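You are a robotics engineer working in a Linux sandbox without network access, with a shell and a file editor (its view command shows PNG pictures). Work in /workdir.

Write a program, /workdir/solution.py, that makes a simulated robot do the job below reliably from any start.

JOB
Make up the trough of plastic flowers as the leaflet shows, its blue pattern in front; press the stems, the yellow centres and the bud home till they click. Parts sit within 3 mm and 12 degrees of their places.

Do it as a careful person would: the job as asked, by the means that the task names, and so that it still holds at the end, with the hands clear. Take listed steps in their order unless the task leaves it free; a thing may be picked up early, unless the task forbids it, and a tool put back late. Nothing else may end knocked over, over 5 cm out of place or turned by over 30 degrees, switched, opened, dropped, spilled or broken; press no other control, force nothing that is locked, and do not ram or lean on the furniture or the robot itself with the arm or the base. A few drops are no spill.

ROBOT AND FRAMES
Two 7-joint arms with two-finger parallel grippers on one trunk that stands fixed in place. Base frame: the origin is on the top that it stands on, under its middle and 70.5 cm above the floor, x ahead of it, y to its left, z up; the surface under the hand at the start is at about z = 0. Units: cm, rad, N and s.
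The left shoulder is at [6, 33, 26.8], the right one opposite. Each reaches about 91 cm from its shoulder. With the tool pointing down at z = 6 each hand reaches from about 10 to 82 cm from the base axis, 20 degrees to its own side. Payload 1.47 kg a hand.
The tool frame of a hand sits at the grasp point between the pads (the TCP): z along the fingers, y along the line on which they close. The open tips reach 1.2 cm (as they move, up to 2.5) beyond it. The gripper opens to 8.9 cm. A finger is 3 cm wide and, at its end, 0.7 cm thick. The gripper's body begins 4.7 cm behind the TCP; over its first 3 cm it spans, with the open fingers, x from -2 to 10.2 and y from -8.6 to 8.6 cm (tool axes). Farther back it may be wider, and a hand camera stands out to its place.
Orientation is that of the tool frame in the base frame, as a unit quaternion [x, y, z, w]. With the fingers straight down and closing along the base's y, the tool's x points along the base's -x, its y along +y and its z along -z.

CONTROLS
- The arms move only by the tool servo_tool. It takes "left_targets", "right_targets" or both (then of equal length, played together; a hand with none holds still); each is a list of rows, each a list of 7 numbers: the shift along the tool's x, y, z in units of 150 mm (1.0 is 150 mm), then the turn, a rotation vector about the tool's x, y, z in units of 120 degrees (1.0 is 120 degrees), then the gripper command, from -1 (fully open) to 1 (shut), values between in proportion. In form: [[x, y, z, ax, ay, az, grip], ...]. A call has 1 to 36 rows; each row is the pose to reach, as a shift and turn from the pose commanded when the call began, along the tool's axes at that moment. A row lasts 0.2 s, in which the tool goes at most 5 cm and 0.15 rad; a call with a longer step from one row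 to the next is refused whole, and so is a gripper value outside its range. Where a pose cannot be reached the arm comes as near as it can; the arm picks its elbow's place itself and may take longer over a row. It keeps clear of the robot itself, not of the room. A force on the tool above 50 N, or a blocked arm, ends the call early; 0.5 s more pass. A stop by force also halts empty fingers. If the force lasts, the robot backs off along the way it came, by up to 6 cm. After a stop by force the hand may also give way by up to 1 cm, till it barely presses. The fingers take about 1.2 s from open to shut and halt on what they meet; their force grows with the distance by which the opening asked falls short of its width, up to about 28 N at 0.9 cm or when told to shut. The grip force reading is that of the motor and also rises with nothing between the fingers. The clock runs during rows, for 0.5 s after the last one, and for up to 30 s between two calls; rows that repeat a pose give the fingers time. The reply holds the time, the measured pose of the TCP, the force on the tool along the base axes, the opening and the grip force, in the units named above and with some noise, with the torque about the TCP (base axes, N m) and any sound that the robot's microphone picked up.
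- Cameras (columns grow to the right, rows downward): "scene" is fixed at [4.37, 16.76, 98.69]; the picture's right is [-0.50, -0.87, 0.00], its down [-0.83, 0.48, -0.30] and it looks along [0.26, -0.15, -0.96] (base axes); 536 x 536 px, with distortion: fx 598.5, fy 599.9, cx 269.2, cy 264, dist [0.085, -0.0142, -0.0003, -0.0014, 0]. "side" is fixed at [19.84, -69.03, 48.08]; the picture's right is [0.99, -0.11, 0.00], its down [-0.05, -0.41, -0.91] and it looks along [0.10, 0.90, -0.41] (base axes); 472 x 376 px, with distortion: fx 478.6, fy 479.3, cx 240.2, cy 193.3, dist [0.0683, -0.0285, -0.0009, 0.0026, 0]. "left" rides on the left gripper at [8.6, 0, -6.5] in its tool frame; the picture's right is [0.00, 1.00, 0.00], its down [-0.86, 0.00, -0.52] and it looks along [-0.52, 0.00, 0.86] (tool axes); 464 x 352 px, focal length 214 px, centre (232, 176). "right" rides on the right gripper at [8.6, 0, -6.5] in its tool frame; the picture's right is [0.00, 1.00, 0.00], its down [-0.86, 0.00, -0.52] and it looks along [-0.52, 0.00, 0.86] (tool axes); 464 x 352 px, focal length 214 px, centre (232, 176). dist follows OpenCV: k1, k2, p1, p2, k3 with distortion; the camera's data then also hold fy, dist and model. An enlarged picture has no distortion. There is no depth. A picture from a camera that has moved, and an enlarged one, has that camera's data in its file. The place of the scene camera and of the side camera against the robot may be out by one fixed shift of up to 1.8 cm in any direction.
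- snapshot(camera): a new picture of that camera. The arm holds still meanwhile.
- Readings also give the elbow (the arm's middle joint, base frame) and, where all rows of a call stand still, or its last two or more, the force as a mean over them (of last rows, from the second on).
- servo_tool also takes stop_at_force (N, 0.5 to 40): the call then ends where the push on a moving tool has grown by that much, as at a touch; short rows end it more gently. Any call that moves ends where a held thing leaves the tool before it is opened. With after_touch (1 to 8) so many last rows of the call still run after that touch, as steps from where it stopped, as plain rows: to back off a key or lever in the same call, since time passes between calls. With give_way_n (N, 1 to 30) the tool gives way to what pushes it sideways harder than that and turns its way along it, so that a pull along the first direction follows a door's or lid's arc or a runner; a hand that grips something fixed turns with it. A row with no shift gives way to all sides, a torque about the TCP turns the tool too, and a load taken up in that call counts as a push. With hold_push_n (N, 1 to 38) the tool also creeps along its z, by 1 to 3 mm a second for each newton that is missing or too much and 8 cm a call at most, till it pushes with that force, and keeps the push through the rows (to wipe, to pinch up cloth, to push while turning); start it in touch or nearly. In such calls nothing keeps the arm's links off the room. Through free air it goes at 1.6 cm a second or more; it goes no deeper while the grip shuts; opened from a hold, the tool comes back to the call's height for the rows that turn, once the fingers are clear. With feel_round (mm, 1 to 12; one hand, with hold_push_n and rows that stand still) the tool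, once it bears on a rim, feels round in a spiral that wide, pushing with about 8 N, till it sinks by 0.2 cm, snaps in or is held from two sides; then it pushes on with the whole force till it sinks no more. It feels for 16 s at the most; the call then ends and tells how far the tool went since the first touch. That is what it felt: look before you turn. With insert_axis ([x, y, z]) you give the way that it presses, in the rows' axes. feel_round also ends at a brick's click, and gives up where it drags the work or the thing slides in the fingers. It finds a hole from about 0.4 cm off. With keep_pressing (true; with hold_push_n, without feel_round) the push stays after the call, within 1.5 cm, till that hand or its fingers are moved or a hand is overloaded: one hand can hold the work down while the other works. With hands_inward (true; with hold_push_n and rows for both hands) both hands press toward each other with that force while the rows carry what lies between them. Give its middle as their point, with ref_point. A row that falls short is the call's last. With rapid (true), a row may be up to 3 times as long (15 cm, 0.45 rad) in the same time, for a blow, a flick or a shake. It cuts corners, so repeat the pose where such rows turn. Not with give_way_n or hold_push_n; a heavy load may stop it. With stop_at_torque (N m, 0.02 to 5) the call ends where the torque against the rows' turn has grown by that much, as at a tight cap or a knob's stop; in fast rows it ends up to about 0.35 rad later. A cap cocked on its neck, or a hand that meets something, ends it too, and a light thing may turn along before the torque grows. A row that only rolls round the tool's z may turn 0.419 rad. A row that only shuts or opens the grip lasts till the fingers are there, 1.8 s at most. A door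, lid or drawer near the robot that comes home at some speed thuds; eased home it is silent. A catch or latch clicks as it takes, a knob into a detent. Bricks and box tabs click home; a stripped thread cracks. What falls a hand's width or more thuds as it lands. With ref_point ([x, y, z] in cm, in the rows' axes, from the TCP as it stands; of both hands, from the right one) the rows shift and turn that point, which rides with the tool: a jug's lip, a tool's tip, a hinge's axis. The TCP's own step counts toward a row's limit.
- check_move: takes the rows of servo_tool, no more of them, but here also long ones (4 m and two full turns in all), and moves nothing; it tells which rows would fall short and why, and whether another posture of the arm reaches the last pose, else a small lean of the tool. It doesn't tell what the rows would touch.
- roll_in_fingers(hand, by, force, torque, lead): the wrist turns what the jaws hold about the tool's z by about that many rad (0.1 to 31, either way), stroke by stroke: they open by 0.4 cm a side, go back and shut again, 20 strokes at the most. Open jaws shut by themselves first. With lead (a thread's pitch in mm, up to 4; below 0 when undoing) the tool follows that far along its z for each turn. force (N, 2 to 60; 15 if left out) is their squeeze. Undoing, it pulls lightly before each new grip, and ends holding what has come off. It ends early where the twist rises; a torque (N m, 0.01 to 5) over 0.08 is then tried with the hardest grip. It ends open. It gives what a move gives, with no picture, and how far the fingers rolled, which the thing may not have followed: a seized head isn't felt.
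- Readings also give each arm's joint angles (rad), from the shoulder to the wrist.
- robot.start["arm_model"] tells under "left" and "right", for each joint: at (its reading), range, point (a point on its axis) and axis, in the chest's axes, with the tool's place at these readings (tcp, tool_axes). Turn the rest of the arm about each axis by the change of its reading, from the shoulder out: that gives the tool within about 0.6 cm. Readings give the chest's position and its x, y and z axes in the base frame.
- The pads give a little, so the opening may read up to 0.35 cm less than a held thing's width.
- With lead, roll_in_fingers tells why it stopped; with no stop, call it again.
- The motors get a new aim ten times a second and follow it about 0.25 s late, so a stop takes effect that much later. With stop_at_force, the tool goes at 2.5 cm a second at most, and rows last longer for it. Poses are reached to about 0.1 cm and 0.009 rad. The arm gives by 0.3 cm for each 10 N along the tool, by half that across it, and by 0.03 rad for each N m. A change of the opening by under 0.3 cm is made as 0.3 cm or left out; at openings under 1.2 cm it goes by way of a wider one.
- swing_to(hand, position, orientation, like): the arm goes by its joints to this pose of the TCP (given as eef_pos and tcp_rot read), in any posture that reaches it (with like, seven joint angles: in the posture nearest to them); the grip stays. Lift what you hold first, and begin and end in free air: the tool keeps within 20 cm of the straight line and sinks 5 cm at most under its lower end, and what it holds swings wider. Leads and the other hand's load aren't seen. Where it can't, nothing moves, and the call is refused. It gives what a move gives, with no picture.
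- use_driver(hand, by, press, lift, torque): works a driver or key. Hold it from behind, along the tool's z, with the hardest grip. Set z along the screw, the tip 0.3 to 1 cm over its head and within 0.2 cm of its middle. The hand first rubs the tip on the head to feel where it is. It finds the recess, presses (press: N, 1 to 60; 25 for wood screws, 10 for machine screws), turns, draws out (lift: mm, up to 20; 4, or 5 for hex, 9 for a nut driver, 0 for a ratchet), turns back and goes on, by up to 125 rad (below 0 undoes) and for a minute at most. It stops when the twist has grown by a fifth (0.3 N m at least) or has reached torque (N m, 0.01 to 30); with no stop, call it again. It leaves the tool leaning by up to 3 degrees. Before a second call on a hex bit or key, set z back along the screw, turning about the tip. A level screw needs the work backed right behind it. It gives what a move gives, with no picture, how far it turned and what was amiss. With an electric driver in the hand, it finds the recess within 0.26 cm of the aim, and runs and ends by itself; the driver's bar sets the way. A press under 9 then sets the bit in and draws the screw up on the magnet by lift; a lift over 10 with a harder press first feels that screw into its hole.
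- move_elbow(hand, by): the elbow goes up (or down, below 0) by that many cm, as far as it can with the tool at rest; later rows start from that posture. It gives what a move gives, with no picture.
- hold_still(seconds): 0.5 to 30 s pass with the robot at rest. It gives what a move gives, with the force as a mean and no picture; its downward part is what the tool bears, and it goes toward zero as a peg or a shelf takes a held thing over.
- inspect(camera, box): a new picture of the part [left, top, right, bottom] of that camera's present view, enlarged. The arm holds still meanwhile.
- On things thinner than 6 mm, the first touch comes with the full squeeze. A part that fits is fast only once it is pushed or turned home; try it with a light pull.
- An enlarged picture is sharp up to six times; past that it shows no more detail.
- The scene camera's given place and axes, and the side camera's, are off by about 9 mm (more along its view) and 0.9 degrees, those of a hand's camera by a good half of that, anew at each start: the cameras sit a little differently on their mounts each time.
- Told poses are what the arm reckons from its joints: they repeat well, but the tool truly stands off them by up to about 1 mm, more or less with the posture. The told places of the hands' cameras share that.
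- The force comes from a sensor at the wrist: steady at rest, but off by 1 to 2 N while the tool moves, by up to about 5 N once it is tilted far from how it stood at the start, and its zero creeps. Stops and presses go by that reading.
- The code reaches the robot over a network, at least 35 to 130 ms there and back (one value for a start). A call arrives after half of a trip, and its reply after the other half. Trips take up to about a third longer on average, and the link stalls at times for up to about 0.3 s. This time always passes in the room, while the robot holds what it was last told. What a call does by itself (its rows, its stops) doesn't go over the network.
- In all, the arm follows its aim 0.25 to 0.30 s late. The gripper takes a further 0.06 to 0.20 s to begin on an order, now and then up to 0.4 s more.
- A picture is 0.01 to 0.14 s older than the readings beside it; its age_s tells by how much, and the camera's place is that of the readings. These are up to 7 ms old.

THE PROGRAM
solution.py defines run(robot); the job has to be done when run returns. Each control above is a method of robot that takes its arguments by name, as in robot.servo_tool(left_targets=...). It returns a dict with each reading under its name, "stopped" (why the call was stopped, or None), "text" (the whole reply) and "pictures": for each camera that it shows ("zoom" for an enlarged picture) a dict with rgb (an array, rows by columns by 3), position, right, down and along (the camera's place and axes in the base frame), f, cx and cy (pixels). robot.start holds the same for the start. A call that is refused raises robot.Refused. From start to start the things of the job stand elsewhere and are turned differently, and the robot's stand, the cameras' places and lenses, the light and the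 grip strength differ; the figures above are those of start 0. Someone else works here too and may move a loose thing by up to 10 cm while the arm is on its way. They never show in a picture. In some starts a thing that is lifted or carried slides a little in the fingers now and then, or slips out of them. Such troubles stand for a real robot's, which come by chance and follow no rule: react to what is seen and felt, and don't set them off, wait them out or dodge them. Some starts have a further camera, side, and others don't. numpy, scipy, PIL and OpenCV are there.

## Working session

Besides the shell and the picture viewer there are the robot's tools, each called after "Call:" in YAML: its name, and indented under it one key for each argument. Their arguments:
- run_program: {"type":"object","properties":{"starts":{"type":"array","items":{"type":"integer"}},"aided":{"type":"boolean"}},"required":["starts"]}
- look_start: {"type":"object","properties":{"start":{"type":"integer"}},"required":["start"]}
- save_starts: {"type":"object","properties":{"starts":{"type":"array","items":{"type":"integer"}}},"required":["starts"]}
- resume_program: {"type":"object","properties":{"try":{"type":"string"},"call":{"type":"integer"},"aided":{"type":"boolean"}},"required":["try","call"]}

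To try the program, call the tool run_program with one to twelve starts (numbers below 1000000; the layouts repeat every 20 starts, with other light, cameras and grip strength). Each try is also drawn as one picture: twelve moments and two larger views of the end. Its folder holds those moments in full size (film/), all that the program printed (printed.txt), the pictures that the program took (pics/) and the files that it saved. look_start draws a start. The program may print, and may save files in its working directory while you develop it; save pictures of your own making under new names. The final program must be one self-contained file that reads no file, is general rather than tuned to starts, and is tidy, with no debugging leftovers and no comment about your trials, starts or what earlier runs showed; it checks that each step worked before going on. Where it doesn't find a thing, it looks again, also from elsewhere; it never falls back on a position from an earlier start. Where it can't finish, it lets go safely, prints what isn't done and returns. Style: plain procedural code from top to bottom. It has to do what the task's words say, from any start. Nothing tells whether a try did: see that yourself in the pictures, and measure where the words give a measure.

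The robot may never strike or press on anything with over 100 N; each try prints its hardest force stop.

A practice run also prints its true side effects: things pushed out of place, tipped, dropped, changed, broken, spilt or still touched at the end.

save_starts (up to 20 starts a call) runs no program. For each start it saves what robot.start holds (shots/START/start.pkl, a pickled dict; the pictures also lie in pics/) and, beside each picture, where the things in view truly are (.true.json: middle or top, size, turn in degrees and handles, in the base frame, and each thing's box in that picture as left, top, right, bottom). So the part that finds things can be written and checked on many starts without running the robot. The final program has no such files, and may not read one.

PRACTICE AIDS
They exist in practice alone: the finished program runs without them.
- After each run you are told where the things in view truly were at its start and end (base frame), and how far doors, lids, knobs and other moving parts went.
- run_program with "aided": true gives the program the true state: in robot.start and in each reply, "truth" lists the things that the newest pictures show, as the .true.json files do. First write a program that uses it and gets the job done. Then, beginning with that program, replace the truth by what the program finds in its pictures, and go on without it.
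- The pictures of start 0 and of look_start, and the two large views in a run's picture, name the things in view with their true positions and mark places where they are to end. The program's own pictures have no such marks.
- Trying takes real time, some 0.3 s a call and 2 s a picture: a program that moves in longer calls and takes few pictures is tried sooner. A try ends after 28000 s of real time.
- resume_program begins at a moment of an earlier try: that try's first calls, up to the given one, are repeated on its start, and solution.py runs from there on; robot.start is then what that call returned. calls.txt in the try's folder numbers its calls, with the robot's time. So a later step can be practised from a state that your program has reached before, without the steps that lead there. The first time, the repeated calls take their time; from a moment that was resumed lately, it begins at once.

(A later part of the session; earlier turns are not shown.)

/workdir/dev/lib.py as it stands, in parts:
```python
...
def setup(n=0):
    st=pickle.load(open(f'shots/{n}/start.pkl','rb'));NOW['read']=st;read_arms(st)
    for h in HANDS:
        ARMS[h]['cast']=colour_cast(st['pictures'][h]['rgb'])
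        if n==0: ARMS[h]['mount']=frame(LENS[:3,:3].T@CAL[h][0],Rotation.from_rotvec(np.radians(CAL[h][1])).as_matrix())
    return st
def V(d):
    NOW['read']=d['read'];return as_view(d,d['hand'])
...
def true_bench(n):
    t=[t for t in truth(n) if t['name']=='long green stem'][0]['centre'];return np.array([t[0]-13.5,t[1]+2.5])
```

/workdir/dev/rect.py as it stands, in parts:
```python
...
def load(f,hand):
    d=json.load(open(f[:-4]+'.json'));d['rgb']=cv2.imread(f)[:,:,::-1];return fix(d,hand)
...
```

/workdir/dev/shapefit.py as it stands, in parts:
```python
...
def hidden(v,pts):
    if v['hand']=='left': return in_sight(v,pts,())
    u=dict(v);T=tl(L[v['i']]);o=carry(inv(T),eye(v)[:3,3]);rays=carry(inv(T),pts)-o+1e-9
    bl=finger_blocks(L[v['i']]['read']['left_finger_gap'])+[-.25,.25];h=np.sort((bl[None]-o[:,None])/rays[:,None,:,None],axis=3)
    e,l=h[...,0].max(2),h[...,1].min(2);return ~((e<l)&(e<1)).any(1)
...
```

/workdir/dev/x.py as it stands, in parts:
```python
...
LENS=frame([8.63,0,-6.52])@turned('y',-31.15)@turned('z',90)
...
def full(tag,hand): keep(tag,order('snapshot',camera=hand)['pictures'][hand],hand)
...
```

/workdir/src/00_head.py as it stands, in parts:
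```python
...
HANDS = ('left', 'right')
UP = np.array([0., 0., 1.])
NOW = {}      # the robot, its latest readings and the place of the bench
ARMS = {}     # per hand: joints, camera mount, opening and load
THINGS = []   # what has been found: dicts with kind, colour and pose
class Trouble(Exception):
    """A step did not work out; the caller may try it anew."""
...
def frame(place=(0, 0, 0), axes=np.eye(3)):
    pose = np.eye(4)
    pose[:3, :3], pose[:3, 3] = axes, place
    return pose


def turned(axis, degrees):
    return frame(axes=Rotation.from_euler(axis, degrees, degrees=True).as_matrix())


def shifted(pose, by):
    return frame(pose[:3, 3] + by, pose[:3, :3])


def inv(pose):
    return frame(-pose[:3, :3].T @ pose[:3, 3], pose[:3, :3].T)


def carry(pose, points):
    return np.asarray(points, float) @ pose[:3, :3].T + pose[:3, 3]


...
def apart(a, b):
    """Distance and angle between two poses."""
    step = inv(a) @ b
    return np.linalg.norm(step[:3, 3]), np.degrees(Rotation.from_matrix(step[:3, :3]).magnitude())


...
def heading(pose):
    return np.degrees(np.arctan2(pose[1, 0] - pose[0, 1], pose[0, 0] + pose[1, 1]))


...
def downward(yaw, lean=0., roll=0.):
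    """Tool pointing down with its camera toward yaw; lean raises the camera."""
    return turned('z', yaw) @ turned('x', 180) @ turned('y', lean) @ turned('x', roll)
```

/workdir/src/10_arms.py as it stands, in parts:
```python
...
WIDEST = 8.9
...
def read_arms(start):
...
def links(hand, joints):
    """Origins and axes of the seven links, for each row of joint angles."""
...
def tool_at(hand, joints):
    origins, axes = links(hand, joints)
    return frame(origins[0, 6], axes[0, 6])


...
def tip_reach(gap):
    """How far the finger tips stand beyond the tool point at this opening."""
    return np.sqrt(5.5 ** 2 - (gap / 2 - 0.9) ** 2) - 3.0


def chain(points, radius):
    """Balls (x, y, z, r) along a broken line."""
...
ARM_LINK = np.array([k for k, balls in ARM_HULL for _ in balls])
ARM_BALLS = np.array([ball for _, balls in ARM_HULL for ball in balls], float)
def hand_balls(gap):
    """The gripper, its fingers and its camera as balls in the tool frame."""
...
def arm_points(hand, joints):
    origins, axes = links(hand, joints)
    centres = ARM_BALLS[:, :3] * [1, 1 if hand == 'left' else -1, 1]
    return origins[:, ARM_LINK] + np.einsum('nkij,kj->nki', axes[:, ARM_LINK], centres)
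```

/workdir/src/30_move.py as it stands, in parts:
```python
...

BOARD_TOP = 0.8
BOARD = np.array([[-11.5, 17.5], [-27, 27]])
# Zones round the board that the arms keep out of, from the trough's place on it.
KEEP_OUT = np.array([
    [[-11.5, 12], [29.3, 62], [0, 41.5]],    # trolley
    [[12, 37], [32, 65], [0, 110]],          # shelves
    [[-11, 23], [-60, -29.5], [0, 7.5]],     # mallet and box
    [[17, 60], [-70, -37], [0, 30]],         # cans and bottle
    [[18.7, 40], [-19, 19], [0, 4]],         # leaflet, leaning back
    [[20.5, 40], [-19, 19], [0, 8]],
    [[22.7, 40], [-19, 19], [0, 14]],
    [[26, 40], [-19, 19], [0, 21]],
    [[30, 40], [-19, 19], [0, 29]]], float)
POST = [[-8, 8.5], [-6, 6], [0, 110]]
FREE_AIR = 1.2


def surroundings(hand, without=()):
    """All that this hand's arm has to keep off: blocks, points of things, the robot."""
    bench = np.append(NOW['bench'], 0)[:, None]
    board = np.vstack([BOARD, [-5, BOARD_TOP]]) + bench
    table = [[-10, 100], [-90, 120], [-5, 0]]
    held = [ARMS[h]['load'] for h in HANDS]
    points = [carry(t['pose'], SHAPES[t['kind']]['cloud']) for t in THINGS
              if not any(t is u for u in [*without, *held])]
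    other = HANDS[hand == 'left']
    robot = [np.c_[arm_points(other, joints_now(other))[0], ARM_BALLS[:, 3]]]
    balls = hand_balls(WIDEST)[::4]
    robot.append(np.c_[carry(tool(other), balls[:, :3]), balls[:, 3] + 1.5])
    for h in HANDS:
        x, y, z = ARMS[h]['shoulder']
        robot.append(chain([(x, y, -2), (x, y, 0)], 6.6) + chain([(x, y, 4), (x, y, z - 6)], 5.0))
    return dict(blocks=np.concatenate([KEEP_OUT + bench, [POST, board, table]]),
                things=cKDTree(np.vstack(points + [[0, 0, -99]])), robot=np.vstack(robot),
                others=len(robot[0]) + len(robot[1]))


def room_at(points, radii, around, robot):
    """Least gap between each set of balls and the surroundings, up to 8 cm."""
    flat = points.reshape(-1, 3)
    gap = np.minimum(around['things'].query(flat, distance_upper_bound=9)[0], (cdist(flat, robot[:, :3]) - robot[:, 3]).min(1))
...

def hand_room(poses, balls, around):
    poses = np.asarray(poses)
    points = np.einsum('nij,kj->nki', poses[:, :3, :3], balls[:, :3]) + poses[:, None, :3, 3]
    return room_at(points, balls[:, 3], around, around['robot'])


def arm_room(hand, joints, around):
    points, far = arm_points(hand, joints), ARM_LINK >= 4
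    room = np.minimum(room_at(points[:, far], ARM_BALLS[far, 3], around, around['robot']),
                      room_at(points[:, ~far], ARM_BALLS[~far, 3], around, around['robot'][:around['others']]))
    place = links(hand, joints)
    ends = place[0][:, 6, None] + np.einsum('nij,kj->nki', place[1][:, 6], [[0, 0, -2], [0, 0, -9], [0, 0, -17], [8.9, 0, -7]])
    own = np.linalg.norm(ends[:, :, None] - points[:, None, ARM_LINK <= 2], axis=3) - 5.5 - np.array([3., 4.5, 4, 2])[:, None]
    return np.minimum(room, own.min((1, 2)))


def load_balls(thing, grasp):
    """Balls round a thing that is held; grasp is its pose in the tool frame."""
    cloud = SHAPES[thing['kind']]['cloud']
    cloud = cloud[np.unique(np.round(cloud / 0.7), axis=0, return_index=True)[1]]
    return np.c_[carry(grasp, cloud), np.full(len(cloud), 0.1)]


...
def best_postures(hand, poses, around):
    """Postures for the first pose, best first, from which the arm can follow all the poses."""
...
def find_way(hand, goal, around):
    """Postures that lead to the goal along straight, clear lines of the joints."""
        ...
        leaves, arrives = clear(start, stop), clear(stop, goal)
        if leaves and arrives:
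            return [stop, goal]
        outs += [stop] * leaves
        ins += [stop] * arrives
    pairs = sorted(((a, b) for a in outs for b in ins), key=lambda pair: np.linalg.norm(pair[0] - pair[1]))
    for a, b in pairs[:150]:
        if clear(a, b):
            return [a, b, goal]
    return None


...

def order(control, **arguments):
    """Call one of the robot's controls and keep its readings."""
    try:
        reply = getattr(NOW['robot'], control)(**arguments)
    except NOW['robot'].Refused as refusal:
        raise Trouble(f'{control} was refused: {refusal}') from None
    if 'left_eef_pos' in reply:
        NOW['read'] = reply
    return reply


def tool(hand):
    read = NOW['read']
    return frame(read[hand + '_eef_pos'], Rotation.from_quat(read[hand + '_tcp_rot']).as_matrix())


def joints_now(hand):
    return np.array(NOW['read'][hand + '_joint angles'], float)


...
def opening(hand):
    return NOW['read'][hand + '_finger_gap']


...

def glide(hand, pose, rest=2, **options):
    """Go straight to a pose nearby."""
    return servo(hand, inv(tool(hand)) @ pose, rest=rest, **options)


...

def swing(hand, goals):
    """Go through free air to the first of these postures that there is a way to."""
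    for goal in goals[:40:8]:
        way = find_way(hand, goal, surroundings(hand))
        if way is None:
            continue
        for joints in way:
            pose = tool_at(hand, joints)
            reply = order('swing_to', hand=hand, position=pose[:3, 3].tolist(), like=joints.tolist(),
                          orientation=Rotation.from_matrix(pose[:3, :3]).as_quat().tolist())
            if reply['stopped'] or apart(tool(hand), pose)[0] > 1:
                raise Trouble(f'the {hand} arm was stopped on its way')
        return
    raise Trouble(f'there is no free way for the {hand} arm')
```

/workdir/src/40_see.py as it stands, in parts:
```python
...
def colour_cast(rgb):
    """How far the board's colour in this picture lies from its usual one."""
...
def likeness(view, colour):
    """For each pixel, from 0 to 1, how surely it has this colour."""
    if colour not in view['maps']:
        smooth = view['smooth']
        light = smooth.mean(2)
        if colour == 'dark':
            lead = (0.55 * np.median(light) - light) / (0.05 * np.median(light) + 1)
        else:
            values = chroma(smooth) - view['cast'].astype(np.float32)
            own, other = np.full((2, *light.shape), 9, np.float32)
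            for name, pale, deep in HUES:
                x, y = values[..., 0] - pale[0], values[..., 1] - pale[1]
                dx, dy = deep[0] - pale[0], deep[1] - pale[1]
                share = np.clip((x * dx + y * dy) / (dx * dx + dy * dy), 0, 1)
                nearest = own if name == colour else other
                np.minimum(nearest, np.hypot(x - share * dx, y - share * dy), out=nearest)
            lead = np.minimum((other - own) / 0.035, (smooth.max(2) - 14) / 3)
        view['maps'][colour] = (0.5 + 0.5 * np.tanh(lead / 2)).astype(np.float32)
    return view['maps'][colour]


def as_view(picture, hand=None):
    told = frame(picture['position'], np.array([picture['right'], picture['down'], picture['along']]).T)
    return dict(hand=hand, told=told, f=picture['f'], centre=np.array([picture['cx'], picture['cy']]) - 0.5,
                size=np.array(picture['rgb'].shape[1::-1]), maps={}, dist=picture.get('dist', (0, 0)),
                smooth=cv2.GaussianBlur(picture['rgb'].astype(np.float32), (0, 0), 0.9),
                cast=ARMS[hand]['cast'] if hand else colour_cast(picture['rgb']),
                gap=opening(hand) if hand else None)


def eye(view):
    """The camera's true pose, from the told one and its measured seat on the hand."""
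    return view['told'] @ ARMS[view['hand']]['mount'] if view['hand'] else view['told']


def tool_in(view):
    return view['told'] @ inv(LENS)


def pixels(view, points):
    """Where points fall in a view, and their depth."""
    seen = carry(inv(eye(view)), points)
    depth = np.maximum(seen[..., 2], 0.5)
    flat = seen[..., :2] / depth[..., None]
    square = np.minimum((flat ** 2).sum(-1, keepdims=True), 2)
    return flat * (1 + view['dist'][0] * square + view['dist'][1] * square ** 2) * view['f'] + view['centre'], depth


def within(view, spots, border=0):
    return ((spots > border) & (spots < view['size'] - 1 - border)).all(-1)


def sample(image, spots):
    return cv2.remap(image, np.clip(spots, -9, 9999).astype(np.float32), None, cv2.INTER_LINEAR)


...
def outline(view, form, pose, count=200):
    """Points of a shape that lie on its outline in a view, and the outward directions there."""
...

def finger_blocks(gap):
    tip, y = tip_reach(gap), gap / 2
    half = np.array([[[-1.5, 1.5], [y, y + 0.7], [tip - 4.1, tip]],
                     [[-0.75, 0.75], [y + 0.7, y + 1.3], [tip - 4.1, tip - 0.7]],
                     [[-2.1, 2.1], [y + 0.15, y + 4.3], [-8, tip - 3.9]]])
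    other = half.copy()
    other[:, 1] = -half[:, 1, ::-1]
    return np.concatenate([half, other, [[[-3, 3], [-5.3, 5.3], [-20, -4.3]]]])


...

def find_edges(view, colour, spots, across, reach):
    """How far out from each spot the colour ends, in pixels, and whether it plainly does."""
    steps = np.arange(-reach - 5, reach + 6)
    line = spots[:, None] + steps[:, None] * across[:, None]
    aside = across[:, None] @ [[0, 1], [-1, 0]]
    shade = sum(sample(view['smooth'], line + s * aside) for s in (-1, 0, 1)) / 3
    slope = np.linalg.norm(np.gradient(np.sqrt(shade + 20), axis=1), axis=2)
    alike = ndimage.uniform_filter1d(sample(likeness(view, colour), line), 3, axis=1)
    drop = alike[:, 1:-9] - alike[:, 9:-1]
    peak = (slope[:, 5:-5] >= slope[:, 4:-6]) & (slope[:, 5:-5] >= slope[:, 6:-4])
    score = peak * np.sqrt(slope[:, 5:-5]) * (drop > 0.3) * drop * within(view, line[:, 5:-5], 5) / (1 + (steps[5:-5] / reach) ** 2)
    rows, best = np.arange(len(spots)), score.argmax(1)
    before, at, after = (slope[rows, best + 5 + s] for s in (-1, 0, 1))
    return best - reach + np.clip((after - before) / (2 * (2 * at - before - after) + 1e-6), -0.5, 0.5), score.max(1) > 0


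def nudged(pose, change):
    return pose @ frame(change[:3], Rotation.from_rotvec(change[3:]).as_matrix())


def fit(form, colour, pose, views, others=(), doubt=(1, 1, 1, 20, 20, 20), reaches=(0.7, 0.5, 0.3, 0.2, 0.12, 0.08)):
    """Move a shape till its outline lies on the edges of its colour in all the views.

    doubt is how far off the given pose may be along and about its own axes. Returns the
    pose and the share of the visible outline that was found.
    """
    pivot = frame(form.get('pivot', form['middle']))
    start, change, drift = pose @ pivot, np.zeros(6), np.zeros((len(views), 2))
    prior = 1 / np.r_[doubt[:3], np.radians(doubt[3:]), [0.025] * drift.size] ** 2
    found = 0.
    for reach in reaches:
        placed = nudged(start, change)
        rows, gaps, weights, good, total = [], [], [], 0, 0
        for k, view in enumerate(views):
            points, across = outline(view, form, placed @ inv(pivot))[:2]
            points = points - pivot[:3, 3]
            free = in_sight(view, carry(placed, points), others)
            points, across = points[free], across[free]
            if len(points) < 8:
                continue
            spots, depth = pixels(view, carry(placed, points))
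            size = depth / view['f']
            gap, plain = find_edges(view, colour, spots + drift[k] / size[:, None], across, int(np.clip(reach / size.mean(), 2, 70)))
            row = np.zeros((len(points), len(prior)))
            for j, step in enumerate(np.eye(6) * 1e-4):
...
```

```bash
cd /workdir; python - <<'E'
exec(open('/workdir/dev/lib.py').read())
for n in (0,1,2,3,4,5,17):
    st=setup(n)
    for h in HANDS:
        p=st['pictures'][h];v=as_view(p,h);D=inv(tool(h)@LENS)@v['told']
        print(n,h,p['f'],p['cx'],p['cy'],p['rgb'].shape,p.get('dist'),LENS[:3,:3]@D[:3,3],np.degrees(Rotation.from_matrix(D[:3,:3]).as_rotvec()))
print(p['position'],p['right'],st['right_eef_pos'],st['right_tcp_rot'])
setup();L=pickle.load(open('runs/014_start0/log.pkl','rb'))
for d in L[::2]:
    v=V(d);h=d['hand'];D=inv(tool(h)@LENS)@v['told'];print(d['tag'],h,'tool',LENS[:3,:3]@D[:3,3],np.degrees(LENS[:3,:3]@Rotation.from_matrix(D[:3,:3]).as_rotvec()),' FK',(inv(tool(h))@tool_at(h,joints_now(h)))[:3,3],round(apart(tool(h),tool_at(h,joints_now(h)))[1],2))
E
```

```text
0 left 213.5 232.0 176.0 (352, 464, 3) None [ 0.027 -0.07  -0.077] [ 0.021 -0.079 -0.062]
0 right 213.5 232.0 176.0 (352, 464, 3) None [-0.    0.07  0.07] [-0.076 -0.045 -0.013]
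1 left 213.5 232.0 176.0 (352, 464, 3) None [ 0.06  -0.016 -0.03 ] [-0.022 -0.036  0.026]
1 right 213.5 232.0 176.0 (352, 464, 3) None [-0.09   0.047  0.05 ] [ 0.011 -0.064  0.029]
2 left 213.5 232.0 176.0 (352, 464, 3) None [-0.07 -0.01 -0.05] [-0.053  0.075 -0.004]
2 right 213.5 232.0 176.0 (352, 464, 3) None [0.09  0.037 0.07 ] [-0.06   0.056  0.06 ]
3 left 213.5 232.0 176.0 (352, 464, 3) None [-0.04 -0.04 -0.04] [ 0.112 -0.051 -0.005]
3 right 213.5 232.0 176.0 (352, 464, 3) None [0.02 0.05 0.07] [ 0.07  -0.015 -0.019]
4 left 213.5 232.0 176.0 (352, 464, 3) None [-0.02  -0.063 -0.04 ] [ 0.019  0.022 -0.061]
4 right 213.5 232.0 176.0 (352, 464, 3) None [0.01  0.047 0.06 ] [ 0.006  0.136 -0.048]
5 left 213.5 232.0 176.0 (352, 464, 3) None [-0.01 -0.04 -0.06] [-0.006  0.029  0.03 ]
5 right 213.5 232.0 176.0 (352, 464, 3) None [0.02 0.1  0.07] [0.006 0.021 0.046]
17 left 213.5 232.0 176.0 (352, 464, 3) None [ 0.053 -0.023 -0.043] [-0.    -0.015  0.011]
17 right 213.5 232.0 176.0 (352, 464, 3) None [-0.07   0.043  0.04 ] [ 0.035  0.011 -0.058]
[ 29.12 -10.46  44.3 ] [ 0.001  1.    -0.   ] [37.68, -10.52, 37.82] [0.001, 1.0, 0.0, 0.0]
trolley left tool [-0.015  0.02  -0.094] [0.053 0.092 0.057]  FK [-0.022 -0.018 -0.009] 0.07
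trolley left tool [ 0.002 -0.03  -0.08 ] [ 0.067  0.112 -0.012]  FK [ 0.018 -0.008  0.015] 0.14
leaf_table left tool [ 0.011  0.054 -0.029] [0.044 0.077 0.028]  FK [-0.061 -0.011  0.053] 0.12
leaf_table left tool [ 0.054 -0.036 -0.061] [ 0.119  0.062 -0.057]  FK [-0.002 -0.02   0.01 ] 0.1
leaf_own left tool [ 0.063  0.011 -0.05 ] [ 0.039  0.033 -0.076]  FK [ 0.057  0.006 -0.012] 0.15
leaf_side right tool [0.026 0.022 0.169] [ 0.004 -0.234  0.059]  FK [-0.005 -0.004  0.001] 0.23
leaf_side right tool [0.02 0.02 0.16] [ 0.061 -0.176  0.001]  FK [-0.005 -0.004  0.001] 0.16
leaf_own left tool [ 0.132 -0.023  0.039] [-0.051  0.06   0.048]  FK [-0.017  0.021  0.056] 0.15
calyx_table left tool [ 0.031 -0.011 -0.05 ] [-0.     0.121  0.019]  FK [-0.011 -0.008  0.021] 0.07
calyx_table left tool [-0.098 -0.015 -0.011] [-0.025 -0.044 -0.064]  FK [-0.023  0.019 -0.007] 0.09
calyx_pre left tool [ 0.003  0.096 -0.075] [-0.141  0.094  0.104]  FK [ 0.046  0.002 -0.014] 0.11
calyx_side right tool [0.01 0.03 0.16] [ 0.061 -0.176  0.001]  FK [ 0.014  0.046 -0.024] 0.13
centre_table left tool [ 0.123 -0.02  -0.006] [-0.003  0.17   0.072]  FK [ 0.058 -0.021 -0.003] 0.16
centre_table left tool [-0.076  0.018 -0.014] [-0.088 -0.114  0.064]  FK [ 0.015  0.065 -0.046] 0.17
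centre_table left tool [-0.037  0.111 -0.019] [-0.112  0.039  0.079]  FK [ 0.005  0.111 -0.034] 0.13
centre_own left tool [ 0.091  0.019 -0.045] [0.029 0.068 0.012]  FK [ 0.011 -0.051 -0.01 ] 0.09
centre_side right tool [0.016 0.022 0.169] [ 0.005 -0.234  0.056]  FK [ 0.014  0.046 -0.024] 0.21
centre_side right tool [ 0.004 -0.008  0.151] [-0.111 -0.119 -0.056]  FK [ 0.014  0.046 -0.024] 0.16
centre_own left tool [0.101 0.03  0.065] [0.017 0.12  0.012]  FK [0.019 0.055 0.008] 0.12
large_table left tool [0.097 0.003 0.009] [0.031 0.076 0.053]  FK [-0.033 -0.05   0.013] 0.05
large_table left tool [-0.059  0.024 -0.036] [-0.144 -0.015  0.027]  FK [ 0.002  0.03  -0.034] 0.13
large_pre left tool [-0.01   0.079 -0.05 ] [-0.094  0.026  0.03 ]  FK [0.041 0.027 0.025] 0.05
large_side right tool [0.02 0.03 0.16] [ 0.028 -0.035 -0.054]  FK [ 0.026  0.008 -0.002] 0.09
large_side right tool [0.02 0.03 0.16] [ 0.028 -0.035 -0.054]  FK [ 0.026  0.008 -0.002] 0.09
large_side right tool [0.02 0.03 0.16] [ 0.028 -0.035 -0.054]  FK [ 0.026  0.008 -0.002] 0.09
small_table left tool [ 0.05   0.063 -0.045] [-0.15   0.064 -0.057]  FK [ 0.012 -0.025  0.014] 0.06
small_table left tool [ 0.035 -0.013 -0.057] [-0.006  0.128  0.038]  FK [-0.021 -0.039 -0.025] 0.08
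small_table left tool [-0.138 -0.015 -0.038] [-0.042 -0.089  0.001]  FK [-0.026 -0.068  0.043] 0.07
small_own left tool [-0.023  0.054 -0.067] [-0.125  0.097 -0.002]  FK [-0.003 -0.046  0.008] 0.08
small_side right tool [0.004 0.02  0.161] [ 0.059 -0.219 -0.05 ]  FK [ 0.013 -0.039  0.008] 0.17
small_side right tool [-0.003 -0.008  0.143] [-0.11  -0.162 -0.108]  FK [ 0.013 -0.039 -0.002] 0.1
small_own left tool [ 0.125 -0.01   0.031] [-0.035  0.081 -0.009]  FK [-0.005 -0.043  0.013] 0.07
```

```bash
cd /workdir; cat > src/20_mesh.py <<'E'

# ---------------------------------------------------------------- shapes

def grid_faces(rows, columns, closed):
    index = np.arange(rows * columns).reshape(rows, columns)
    if closed:
        index = np.c_[index, index[:, 0]]
    a, b, c, d = (part.ravel() for part in (index[:-1, :-1], index[:-1, 1:], index[1:, 1:], index[1:, :-1]))
    return np.r_[np.c_[a, b, c], np.c_[a, c, d]]


def lathe(profile, sides=20):
    """A round piece from (radius, height) pairs."""
    angles = np.arange(sides) * 2 * np.pi / sides
    points = [(r * np.cos(a), r * np.sin(a), z) for r, z in profile for a in angles]
    return [(np.array(points), grid_faces(len(profile), sides, True))]


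def slab(profile, corner, pose=np.eye(4)):
    """A box-like piece with cut corners from (half length, half width, height) rings."""
    points = []
    for x, y, z in profile:
        cut = min(corner, x / 2, y / 2)
        half = [(x, y - cut, z), (x - cut, y, z), (cut - x, y, z), (-x, y - cut, z)]
        points += half + [(-u, -v, w) for u, v, w in half]
    return [(carry(pose, points), grid_faces(len(profile), 8, True))]


def brick(x, y, low, high, corner=0.02, pose=np.eye(4)):
    return slab([(0.01, 0.01, low), (x, y, low), (x, y, high), (0.01, 0.01, high)], corner, pose)


def hub(radius, height):
    return lathe([(0.01, 0), (radius, 0), (radius, height), (0.01, height)])


def petals(count, ribs):
    """A ring of petals. A rib is radius, height, half width, and how far its ends lie in and up."""
    points = [(r - inward * a * a, half * a, z + rise * a * a)
              for r, z, half, inward, rise in ribs for a in np.linspace(-1, 1, 5)]
    return [(carry(turned('z', 360 * k / count), points), grid_faces(len(ribs), 5, False)) for k in range(count)]


def thinned(points, step):
    return points[np.unique(np.round(points / step), axis=0, return_index=True)[1]]


def surface(pieces, step):
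    """Points all over the pieces, about a step apart."""
    cloud = []
    for points, faces in pieces:
        for a, b, c in points[faces]:
            n, m, o = (int(np.linalg.norm(side) / step) + 2 for side in (a - b, b - c, c - a))
            a, b, c = (a, b, c) if n <= min(m, o) else (b, c, a) if m <= o else (c, a, b)
            cloud.append(np.linspace(np.linspace(a, b, min(n, m, o)), c, max(n, m, o)).reshape(-1, 3))
    return thinned(np.vstack(cloud), step)


def shape(pieces, unseen=(), step=0.22, **facts):
    """Join pieces to one mesh. Unseen pieces have another colour: they only take up room."""
    starts = np.cumsum([0] + [len(points) for points, _ in pieces])
    points = np.vstack([points for points, _ in pieces])
    faces = np.vstack([faces + start for (_, faces), start in zip(pieces, starts)])
    sides = {}
    for k, face in enumerate(faces):
        for a, b in zip(face, np.roll(face, 1)):
            sides.setdefault((min(a, b), max(a, b)), []).append(k)
    cloud = surface([*pieces, *unseen], step)
    middle = np.array([0, 0, (cloud[:, 2].min() + cloud[:, 2].max()) / 2])
    return dict(pieces=pieces, points=points, faces=faces, edges=np.array(list(sides)), cloud=cloud, middle=middle,
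                beside=np.array([(pair[0], pair[-1]) for pair in sides.values()]), height=cloud[:, 2].max(),
                radius=np.linalg.norm(cloud - middle, axis=1).max(), **facts)

E
cat > src/25_shapes.py <<'E'

FOOT = [(0.01, 0), (0.37, 0), (0.47, 0.15), (0.47, 3.6), (0.7, 3.85), (0.7, 4.1), (0.42, 4.1)]
PIN = 3.4
SOIL = 6.2
HOLES = np.array([[-7.5, 0, SOIL], [0, 0, SOIL], [7.5, 0, SOIL], [4.0, 2.4, SOIL]])


def stem(length):
    top = [(0.42, length - PIN), (0.25, length - PIN), (0.25, length - 0.1), (0.2, length), (0.01, length)]
    return shape(lathe(FOOT + top, 12), period=15)


def pads(gap):
    """The ends of the fingers in the tool frame."""
    pieces = []
    for side in (0, 180):
        pose = turned('z', side) @ frame([0, gap / 2, tip_reach(gap) - 2]) @ turned('x', -90)
        pieces += brick(1.4, 1.88, 0, 0.2, 0.25, pose) + brick(1.5, 2, 0.2, 0.7, 0.3, pose) + brick(0.75, 1.3, 0.7, 1.3, 0.35, pose)
    return shape(pieces)


SHAPES = dict(
    board=shape(brick(14.5, 27, 0, 0.8, pose=frame([3, 0, 0])), step=2),
    rack=shape(brick(2, 9.5, 0, 3)),
    trough=shape(slab([(10.75, 4.1, 0), (10.75, 4.1, 6.8), (10.4, 3.75, 6.8), (10.4, 3.75, SOIL), (0.01, 0.01, SOIL)], 0.6), period=360),
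    ring=shape(lathe([(0.01, 0), (0.8, 0)])),
    short=stem(11.8), medium=stem(14.8), long=stem(17.8),
    bud=shape(lathe(FOOT + [(0.42, 15.8), (0.01, 15.8)], 12),
              lathe([(0.42, 15.7), (0.85, 16.2), (0.95, 16.9), (0.8, 17.7), (0.2, 18.7), (0.01, 18.7)]), period=15),
    leaf=shape(hub(0.79, 1.37) + petals(2, [
        [0.66, 0.52, 0.21, 0.02, -0.11], [1.21, 0.92, 0.94, -0.11, 0.12], [1.73, 1.18, 1.15, -0.03, 0.18],
        [2.35, 1.45, 1.09, 0.05, 0.2], [3.01, 1.62, 0.72, 0.09, 0.12], [3.61, 1.53, 0.12, 0.02, 0.03]]), period=180),
    calyx=shape(hub(0.8, 1.16) + petals(5, [
        [0.56, 0.66, 0.11, 0.04, 0.05], [0.92, 0.78, 0.41, -0.07, 0.09], [1.19, 0.88, 0.47, -0.04, 0.05],
        [1.5, 0.99, 0.42, -0.05, 0], [1.79, 1.02, 0.3, 0.08, 0.01]]), period=72),
    large=shape(hub(0.61, 0.6) + petals(6, [
        [0.55, 0.22, 0.3, 0.08, 0], [1.61, 0.48, 0.84, 0.15, -0.04], [2.49, 0.73, 1.22, 0.39, -0.11],
        [2.67, 1.01, 1.39, 0.38, -0.06], [2.82, 1.63, 1.18, 0.2, -0.09], [2.94, 2.06, 0.84, 0.12, 0.03],
        [3.0, 2.27, 0.43, 0.06, 0.01]]), period=60),
    small=shape(hub(0.61, 0.6) + petals(5, [
        [0.55, 0.2, 0.33, 0.11, 0], [1.29, 0.35, 0.78, 0.24, -0.03], [1.72, 0.45, 1.05, 0.35, -0.04],
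        [1.85, 0.83, 1.14, 0.35, -0.09], [1.98, 1.43, 0.92, 0.26, 0.1], [2.04, 1.78, 0.65, 0.11, -0.07],
        [2.06, 1.86, 0.28, 0.05, 0.01]]), period=72),
    centre=shape(lathe([(0.01, 0), (0.805, 0), (0.805, 1.57), (0.4, 1.99), (0.01, 1.99)]), period=15))

E
python - <<'E'
import re
s=open('/workdir/src/30_move.py').read()
a=s.index('BOARD_TOP = 0.8');b=s.index('def hand_room')
s=s[:a]+'''BOARD_TOP = 0.8
# A zone is the pose of its middle and its half sizes. Those of the furniture are given from
# the bench frame, which lies on the table under the trough's place on the board.
FURNITURE = [
    (frame([2.45, 46.75, 0]) @ turned('z', -9.4), (11, 16.8, 41.5)),   # trolley
    (frame([26.75, 52.5, 0]) @ turned('z', 4), (8.8, 20.3, 110)),      # shelves
    (frame([6, -45, 0]), (17, 15.5, 7.5)),                             # mallet and box
    (frame([38.5, -53.5, 0]), (21.5, 16.5, 30)),                       # cans and bottle
    (frame([30.1, 2, 11.1]) @ turned('y', 27), (5, 21.2, 15.5))]       # leaflet
BOARD = (frame([3, 0, 0]), (14.5, 27, BOARD_TOP))
TABLE = (frame([45, 15, -5]), (55, 105, 5))
POST = (frame([0.25, 0, 0]), (8.25, 6, 110))
FREE_AIR = 1.2


def on_bench(zones):
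    return [(NOW['bench'] @ pose, half) for pose, half in zones]


def points_of(things):
    return np.vstack([carry(thing['pose'], SHAPES[thing['kind']]['cloud']) for thing in things] + [[0, 0, -99]])


def all_but(*things):
    """The things that stand about, less these and less what a hand holds."""
    left_out = [*things, *(ARMS[hand]['load'] for hand in HANDS)]
    return [thing for thing in THINGS if not any(thing is other for other in left_out)]


def surroundings(hand, things, parked=False):
    """All that this hand's arm has to keep off: zones, points of things, the robot."""
    other = HANDS[hand == 'left']
    joints = ARMS[other]['park'] if parked else joints_now(other)
    balls = hand_balls(WIDEST)[::4]
    robot = [np.c_[arm_points(other, joints)[0], ARM_BALLS[:, 3]],
             np.c_[carry(tool_at(other, joints), balls[:, :3]), balls[:, 3] + 1.5]]
    for x, y, z in (ARMS[h]['shoulder'] for h in HANDS):
        robot.append(chain([(x, y, -2), (x, y, 0)], 6.6) + chain([(x, y, 4), (x, y, z - 6)], 5.0))
    return dict(zones=on_bench(FURNITURE + [BOARD]) + [TABLE, POST], things=cKDTree(points_of(things)),
                robot=np.vstack(robot), others=len(robot[0]) + len(robot[1]))


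def room_at(points, radii, around, robot, enough=4.0):
    """Least gap between each set of balls and the surroundings, as far as it matters."""
    flat = points.reshape(-1, 3)
    gap = around['things'].query(flat, distance_upper_bound=enough + radii.max())[0]
    gap = np.minimum(gap, (cdist(flat, robot[:, :3]) - robot[:, 3]).min(1))
    for pose, half in around['zones']:
        gap = np.minimum(gap, np.linalg.norm(np.maximum(abs(carry(inv(pose), flat)) - half, 0), axis=1))
    return np.minimum((gap.reshape(points.shape[:2]) - radii).min(1), enough)


'''+s[b:]
a=s.index('def arm_room');b=s.index('def load_balls')
s=s[:a]+'''def arm_room(hand, joints, around):
    """Least gap of the arm to its surroundings and to itself, for each row of joint angles."""
    points, far = arm_points(hand, joints), ARM_LINK >= 4
    room = np.minimum(room_at(points[:, far], ARM_BALLS[far, 3], around, around['robot']),
                      room_at(points[:, ~far], ARM_BALLS[~far, 3], around, around['robot'][:around['others']]))
    origins, axes = links(hand, joints)
    ends = origins[:, 6, None] + np.einsum('nij,kj->nki', axes[:, 6], [[0, 0, -2], [0, 0, -9], [8.9, 0, -7]])
    ends, radii = np.concatenate([ends, points[:, far]], 1), np.r_[3, 4.5, 2, ARM_BALLS[far, 3]]
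    own = np.linalg.norm(ends[:, :, None] - points[:, None, ARM_LINK == 1], axis=3) - radii[:, None] - 7.0
    return np.minimum(room, own.min((1, 2)))


'''+s[b:]
s=s.replace('''    cloud = SHAPES[thing['kind']]['cloud']
    cloud = cloud[np.unique(np.round(cloud / 0.7), axis=0, return_index=True)[1]]
''','''    cloud = thinned(SHAPES[thing['kind']]['cloud'], 0.7 + 0.8 * (thing['kind'] == 'trough'))
''')
a=s.index('def order');
s=s[:a]+'''def order(control, **arguments):
    """Call one of the robot's controls and keep its readings."""
    try:
        reply = getattr(NOW['robot'], control)(**arguments)
    except NOW['robot'].Refused as refusal:
        raise Trouble(f'{control} was refused: {refusal}') from None
    if 'left_eef_pos' in reply:
        NOW['read'] = reply
    NOW['settled'] = control in ('hold_still', 'snapshot', 'inspect')
    return reply


'''+s[s.index('def tool(hand)'):s.index('def swing')]+'''def swing(hand, goals):
    """Go through free air to the first of these postures that there is a way to."""
    for goal in goals[:48:8]:
        way = find_way(hand, goal, surroundings(hand, all_but()))
        for joints in way:
            pose = tool_at(hand, joints)
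            try:
                reply = order('swing_to', hand=hand, position=pose[:3, 3].tolist(), like=joints.tolist(),
                              orientation=Rotation.from_matrix(pose[:3, :3]).as_quat().tolist())
            except Trouble:
                break
            if reply['stopped'] or apart(tool(hand), pose)[0] > 1:
                raise Trouble(f'the {hand} arm was stopped on its way')
            if joints is way[-1]:
                return
    raise Trouble(f'there is no free way for the {hand} arm')


def park(hand):
    if abs(joints_now(hand) - ARMS[hand]['park']).max() > 0.3:
        swing(hand, [ARMS[hand]['park']])


def go_to(hand, poses):
    """Swing to the first pose, in a posture from which the arm can glide through the others."""
    swing(hand, best_postures(hand, poses, surroundings(hand, all_but()))[0])

'''
s=s.replace("            return [a, b, goal]\n    return None","            return [a, b, goal]\n    return []")
s=s.replace("def glide(hand, pose, rest=2, **options):","def glide(hand, pose, **options):").replace("pose, rest=rest, **options)","pose, **options)")
open('/workdir/src/30_move.py','w').write(s)

s=open('/workdir/src/40_see.py').read()
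s=s.replace('''            lead = (0.55 * np.median(light) - light) / (0.05 * np.median(light) + 1)
''','''            lead = (0.58 * usual - light) / (0.05 * usual + 1)
''').replace('''        light = smooth.mean(2)
''','''        light = smooth.mean(2)
        usual = np.percentile(light[::4, ::4], 70)
''')
a=s.index('def as_view');b=s.index('def eye')
s=s[:a]+'''def as_view(picture, hand=None):
    told = frame(picture['position'], np.array([picture['right'], picture['down'], picture['along']]).T)
    if hand:
        axes = Rotation.from_matrix([tool(hand)[:3, :3], (told @ inv(LENS))[:3, :3]]).mean().as_matrix()
        told = frame(tool(hand)[:3, 3], axes) @ LENS
    return dict(hand=hand, told=told, f=picture['f'], centre=np.array([picture['cx'], picture['cy']]) - 0.5,
                size=np.array(picture['rgb'].shape[1::-1]), maps={}, dist=picture.get('dist', (0, 0)),
                smooth=cv2.GaussianBlur(picture['rgb'].astype(np.float32), (0, 0), 0.9),
                cast=ARMS[hand]['cast'] if hand else colour_cast(picture['rgb']),
                gap=opening(hand) if hand else None)


def view_from(hand, pose):
    """The whole view that the hand's camera would have with the tool at this pose."""
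    return dict(ARMS[hand]['view'], told=pose @ LENS, gap=opening(hand))


def look(hand, points=None, margin=1.0):
    """A new view from the hand's camera, enlarged to these points and a margin round them."""
    if not NOW['settled']:
        order('hold_still', seconds=0.5)
    if points is None:
        return as_view(order('snapshot', camera=hand)['pictures'][hand], hand)
    whole = view_from(hand, tool(hand))
    spots, depth = pixels(whole, points)
    spare = (margin * whole['f'] / depth)[:, None]
    low, high = np.clip((spots - spare).min(0), 0, whole['size']), np.clip((spots + spare).max(0), 0, whole['size'])
    half = whole['size'] * np.clip(((high - low) / whole['size']).max(), 1 / 6, 0.99) / 2
    middle = np.clip((low + high) / 2, half, whole['size'] - half)
    box = np.round(np.r_[middle - half, middle + half]).astype(int).tolist()
    return as_view(order('inspect', camera=hand, box=box)['pictures']['zoom'], hand)


'''+s[b:]
a=s.index('def finger_blocks');b=s.index('def find_edges')
s=s[:a]+'''def finger_zones(gap):
    tip, y = tip_reach(gap), gap / 2
    zones = [(frame([0, 0, -12]), (3, 5.3, 7.7))]
    for side in (1, -1):
        zones += [(frame([0, side * (y + 0.35), tip - 2.05]), (1.56, 0.41, 2.11)),
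                  (frame([0, side * (y + 1.0), tip - 2.4]), (0.81, 0.36, 1.76)),
                  (frame([0, side * (y + 2.2), tip - 7]), (2.15, 2.1, 3.15))]
    return zones


def in_sight(view, points, others=(), zones=(), fingers=True):
    """Which points the camera sees past its own fingers, the points of other things and zones."""
    spots, depth = pixels(view, points)
    free = within(view, spots, 1)
    if fingers and view['hand']:
        zones = [*zones, *((tool_in(view) @ pose, half) for pose, half in finger_zones(view['gap']))]
    for pose, half in zones:
        origin = carry(inv(pose), eye(view)[:3, 3])
        rays = carry(inv(pose), points) - origin + 1e-9
        a, b = (-np.array(half) - origin) / rays, (half - origin) / rays
        enter, leave = np.minimum(a, b).max(-1), np.maximum(a, b).min(-1)
        free &= ~((enter < leave) & (enter < 1) & (leave > 0))
    if len(others) and free.any():
        cell = 0.15 * view['f'] / np.median(depth[free])
        near, theirs = pixels(view, others)
        shown = within(view, near, -cell)
        nearest = np.full((view['size'] / cell).astype(int) + 4, 999, np.float32)
        np.minimum.at(nearest, tuple((near[shown] / cell + 1).astype(int).T), theirs[shown])
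        nearest = cv2.erode(nearest, np.ones((3, 3)))
        free[free] = nearest[tuple((spots[free] / cell + 1).astype(int).T)] > depth[free] - 0.2
    return free


'''+s[b:]
s=s.replace('''def fit(form, colour, pose, views, others=(), doubt=(1, 1, 1, 20, 20, 20), reaches=(0.7, 0.5, 0.3, 0.2, 0.12, 0.08)):''','''def fit(form, colour, pose, views, others=(), doubt=(1, 1, 1, 20, 20, 20), reaches=(0.7, 0.5, 0.3, 0.2, 0.12, 0.08),
        fingers=True):''').replace("free = in_sight(view, carry(placed, points), others)","free = in_sight(view, carry(placed, points), others, fingers=fingers)")
open('/workdir/src/40_see.py','w').write(s)
E
cat > src/50_survey.py <<'E'

# ---------------------------------------------------------------- finding the bench and the trough

def level_grid(middle, half, step, height):
    x, y = np.meshgrid(*(m + step * np.arange(-round(h / step), round(h / step) + 1) for m, h in zip(middle, half)), indexing='ij')
    return np.stack([x, y, np.full(x.shape, float(height))], -1)


def votes(view, colour, grid, others=(), zones=()):
    """For each point of a grid: 1 where the view shows the colour, -1 where not, 0 where hidden."""
    return (2 * sample(likeness(view, colour), pixels(view, grid)[0]) - 1) * in_sight(view, grid, others, zones)


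def best_match(grid, layers, reach, yaws):
    """The level pose at which patterns, functions of x and y, best match their maps of votes."""
    step = grid[1, 0, 0] - grid[0, 0, 0]
    patch = level_grid((0, 0), (reach, reach), step, 0)
    best = (-np.inf, None)
    for yaw in yaws:
        x, y, _ = np.moveaxis(carry(turned('z', -yaw), patch), -1, 0)
        score = sum(cv2.filter2D(found.astype(np.float32), -1, pattern(x, y).astype(np.float32), borderType=cv2.BORDER_CONSTANT)
                    for found, pattern in layers) * step ** 2
        if score.max() > best[0]:
            best = score.max(), frame(grid.reshape(-1, 3)[score.argmax()]) @ turned('z', yaw)
    return best


def find_bench(views):
    """The bench frame, from the wooden board's outline."""
    grid = level_grid((38, 10), (40, 65), 0.7, BOARD_TOP)
    wood = sum(votes(view, 'wood', grid) for view in views)

    def board(x, y):
        out = np.maximum(abs(x - 3) - 14.5, abs(y) - 27)
        return np.where(out < 0, np.where(out > -3, 1, 0.3), np.where(out < 3, -1, 0))

    score, pose = best_match(grid, [(np.clip(wood, -1, 1), board)], 37, range(-20, 21, 2))
    if score < 350:
        raise Trouble('the board was not found')
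    return shifted(pose, -BOARD_TOP * UP)


def find_trough(views, others=()):
    """The trough's pose to about half a centimetre, from its rim and the rings round its holes."""
    grid = level_grid(NOW['bench'][:2, 3], (28, 36), 0.25, BOARD_TOP + SOIL)
    zones = on_bench(FURNITURE)
    wood = sum(votes(view, 'wood', grid + 0.3 * UP, others, zones) for view in views) / len(views)
    dark = sum(votes(view, 'dark', grid, others, zones) for view in views) / len(views)

    def rim(x, y):
        out = np.maximum(abs(x) - 10.58, abs(y) - 3.92)
        return np.where(abs(out) < 0.22, -1.0, 0) + np.where((out < -0.5) & (out > -1.4), 0.5, 0)

    def rings(x, y):
        near = np.min([np.hypot(x - a, y - b) for a, b, _ in HOLES], axis=0)
        return np.where(near < 0.7, 2.0, 0) - np.where((near > 1) & (near < 1.4), 1.0, 0)

    score, pose = best_match(grid, [(wood, rim), (dark, rings)], 12, range(0, 360, 3))
    return shifted(pose, -SOIL * UP), score


def ring_spots(view, trough):
    """For each hole that the view shows, its number and its place in the picture."""
    found = []
    for k, hole in enumerate(HOLES):
        pose, share = fit(SHAPES['ring'], 'dark', trough @ frame(hole), [view], doubt=(2, 2, 0.01, 0.1, 0.1, 0.1),
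                          reaches=(1.0, 0.7, 0.5, 0.3, 0.15, 0.1))
        if share > 0.7:
            found.append((k, pixels(view, pose[:3, 3])[0]))
    return found


def measure_mount(hand, ring_views, finger_views):
    """Find how the camera truly sits on the hand; returns the trough's pose as this hand sees it.

    The rings, seen from places that differ by shifts alone, tell how the camera is turned;
    its own finger pads tell how it is shifted.
    """
    arm = ARMS[hand]
    guess = find_trough(ring_views)[0]
    seen = [(view, k, spot) for view in ring_views for k, spot in ring_spots(view, guess)]
    if len(seen) < 8:
        raise Trouble('the holes of the trough were not found')
    shift = np.zeros(3)

    def misses(x):
        arm['mount'] = nudged(frame(shift), np.r_[0, 0, 0, x[:3]])
        trough = nudged(guess, x[3:])
        return np.r_[np.ravel([(pixels(view, carry(trough, HOLES[k]))[0] - spot) / view['f'] * 3000 for view, k, spot in seen]),
                     x[:3] / 0.01, x[6:8] / 0.003]

    least_squares(misses, np.zeros(9), loss='cauchy')
    shifts = []
    for view in finger_views:
        form, best = pads(view['gap']), (0, None)
        for start in np.vstack([np.zeros(3), np.eye(3) * 0.7, np.eye(3) * -0.7]):
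            pose, share = fit(form, 'dark', tool_in(view) @ frame(start), [view], doubt=(2, 2, 2, 0.01, 0.01, 0.01),
                              reaches=(1.0, 1.0, 0.7, 0.5, 0.3, 0.2, 0.1, 0.06), fingers=False)
            best = max(best, (share, pose), key=lambda pair: pair[0])
        if best[0] > 0.4:
            shifts.append(view['told'][:3, :3].T @ (tool_in(view) - best[1])[:3, 3])
    if not shifts:
        raise Trouble(f'the {hand} camera does not make out its fingers')
    shift = np.median(shifts, axis=0)
    solved = least_squares(misses, np.zeros(9), loss='cauchy').x
    misses(solved)
    return nudged(guess, solved[3:])


def lookout(x, y, height=38.):
    """The tool pose from which the camera looks down on this place of the bench."""
    axes = downward(180, 18)
    return shifted(axes, carry(NOW['bench'], [x, y, height]) - carry(axes, LENS[:3, 3]))

E
cat >> dev/lib.py <<'E'
def setup(n=0):
    st=pickle.load(open(f'shots/{n}/start.pkl','rb'));NOW['read']=st;read_arms(st);NOW['bench']=frame([*true_bench(n),0])
    for h in HANDS:
        ARMS[h]['cast']=colour_cast(st['pictures'][h]['rgb']);ARMS[h]['view']=as_view(st['pictures'][h],h)
        if n==0: ARMS[h]['mount']=frame(LENS[:3,:3].T@MIX[h][0],Rotation.from_rotvec(np.radians(MIX[h][1])).as_matrix())
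    return st
MIX={'left':([-0.094,0.567,-0.048],[-0.402,0.253,-0.485]),'right':([-0.517,0.302,0.951],[-0.248,0.145,0.015])}
E
python - <<'E'
import time;t=time.time()
exec(open('/workdir/dev/lib.py').read())
print(time.time()-t,{k:len(v['cloud']) for k,v in SHAPES.items()})
for n in range(20):
    st=setup(n);t=time.time()
    vs=[as_view(st['pictures']['scene'])]+[ARMS[h]['view'] for h in HANDS]
    o=[]
    for w in (vs,vs[:1],vs[1:]):
        try: b=find_bench(w);o+=[b[:2,3]-true_bench(n),round(heading(b))]
        except Trouble as e: o+=['fail']
    print(n,*o,round(time.time()-t,1),ARMS['left']['cast'],ARMS['right']['cast'])
E
```

```text
1.0275161266326904 {'board': 464, 'rack': 6010, 'trough': 12857, 'ring': 61, 'short': 722, 'medium': 922, 'long': 1106, 'bud': 1427, 'leaf': 492, 'calyx': 363, 'large': 1136, 'small': 676, 'centre': 326}
0 [-0.9 -0.1] 2 [-1.6  1.3] 2 [ 0.5 -0.1] 0 0.3 [0.013 0.046] [0.002 0.006]
1 [ 1.2 -1. ] 0 [ 1.9 -1. ] 0 fail 0.3 [0. 0.] [0.014 0.012]
2 [ 0.5 -1.7] -2 [ 0.5 -1.7] 0 [1.2 1.1] 0 0.3 [-0.002 -0.021] [-0.055 -0.056]
3 [-0.2  1.2] 0 [0.5 1.2] 0 [0.5 0.5] 0 0.3 [-0.013 -0.002] [-0.    -0.027]
4 [-0.1  1. ] 2 [-0.1  1. ] 2 [1.3 0.3] 0 0.3 [0.019 0.018] [-0.006 -0.007]
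5 [-2.2  2. ] -2 [-2.2  0.6] -2 [0.6 1.3] 0 0.3 [0.044 0.027] [ 0.001 -0.014]
6 [-0.2  1.1] -2 [-0.2  1.1] 0 [1.2 1.1] 0 0.3 [0.01  0.029] [0.009 0.027]
7 [ 0.5 -0.2] -2 [ 0.5 -0.9] -2 [ 0.5 -0.2] 0 0.3 [-0.008 -0.023] [-0.002 -0.014]
8 [-0.2 -0.9] 2 [-0.2 -0.9] 2 [1.2 1.2] 0 0.3 [0.065 0.056] [-0.02  -0.008]
9 [ 1.2 -0.8] 0 [ 1.9 -0.1] 2 [ 0.5 -0.8] 0 0.4 [-0.003  0.053] [-0.015  0.005]
10 [-2.3  0.5] 2 [-2.3  1.2] 0 [0.5 0.5] 0 0.3 [-0.022 -0.061] [-0.029 -0.076]
11 [-0.2  0.6] -2 [-0.2  1.3] -2 [ 0.5 -0.1] 0 0.3 [0.067 0.053] [0.06 0.06]
12 [-0.9 -2.3] 2 [-1.6 -2.3] 2 [ 0.5 -0.9] 0 0.3 [-0.008  0.005] [0.041 0.002]
13 [1.2 1.2] 0 [ 1.2 -0.2] 2 [1.2 1.2] 0 0.3 [0.041 0.041] [ 0.001 -0.008]
14 [0.5 0.5] 0 [0.5 0.5] 2 [ 0.5 -0.2] 0 0.3 [-0.008 -0.047] [-0.041 -0.082]
15 [ 0.6 -0.1] 0 [ 2.  -0.1] 0 [0.6 0.6] 0 0.3 [0.035 0.023] [-0.028 -0.015]
16 [-0.9 -0.9] 2 [-1.6  0.5] 0 [ 1.2 -0.2] 0 0.3 [-0.024  0.013] [-0.006  0.004]
17 [ 0.5 -0.2] 0 [1.9 1.2] -2 [ 0.5 -0.2] 0 0.3 [-0.02  -0.017] [-0.009 -0.037]
18 [0.5 0.3] 0 [-0.2  0.3] -2 [0.5 1. ] 0 0.3 [-0.003  0.004] [-0.01   0.021]
19 [-0.9 -0.1] -2 [-1.6 -0.1] 2 [ 0.5 -0.1] 0 0.3 [-0.039 -0.039] [-0.071 -0.092]
```

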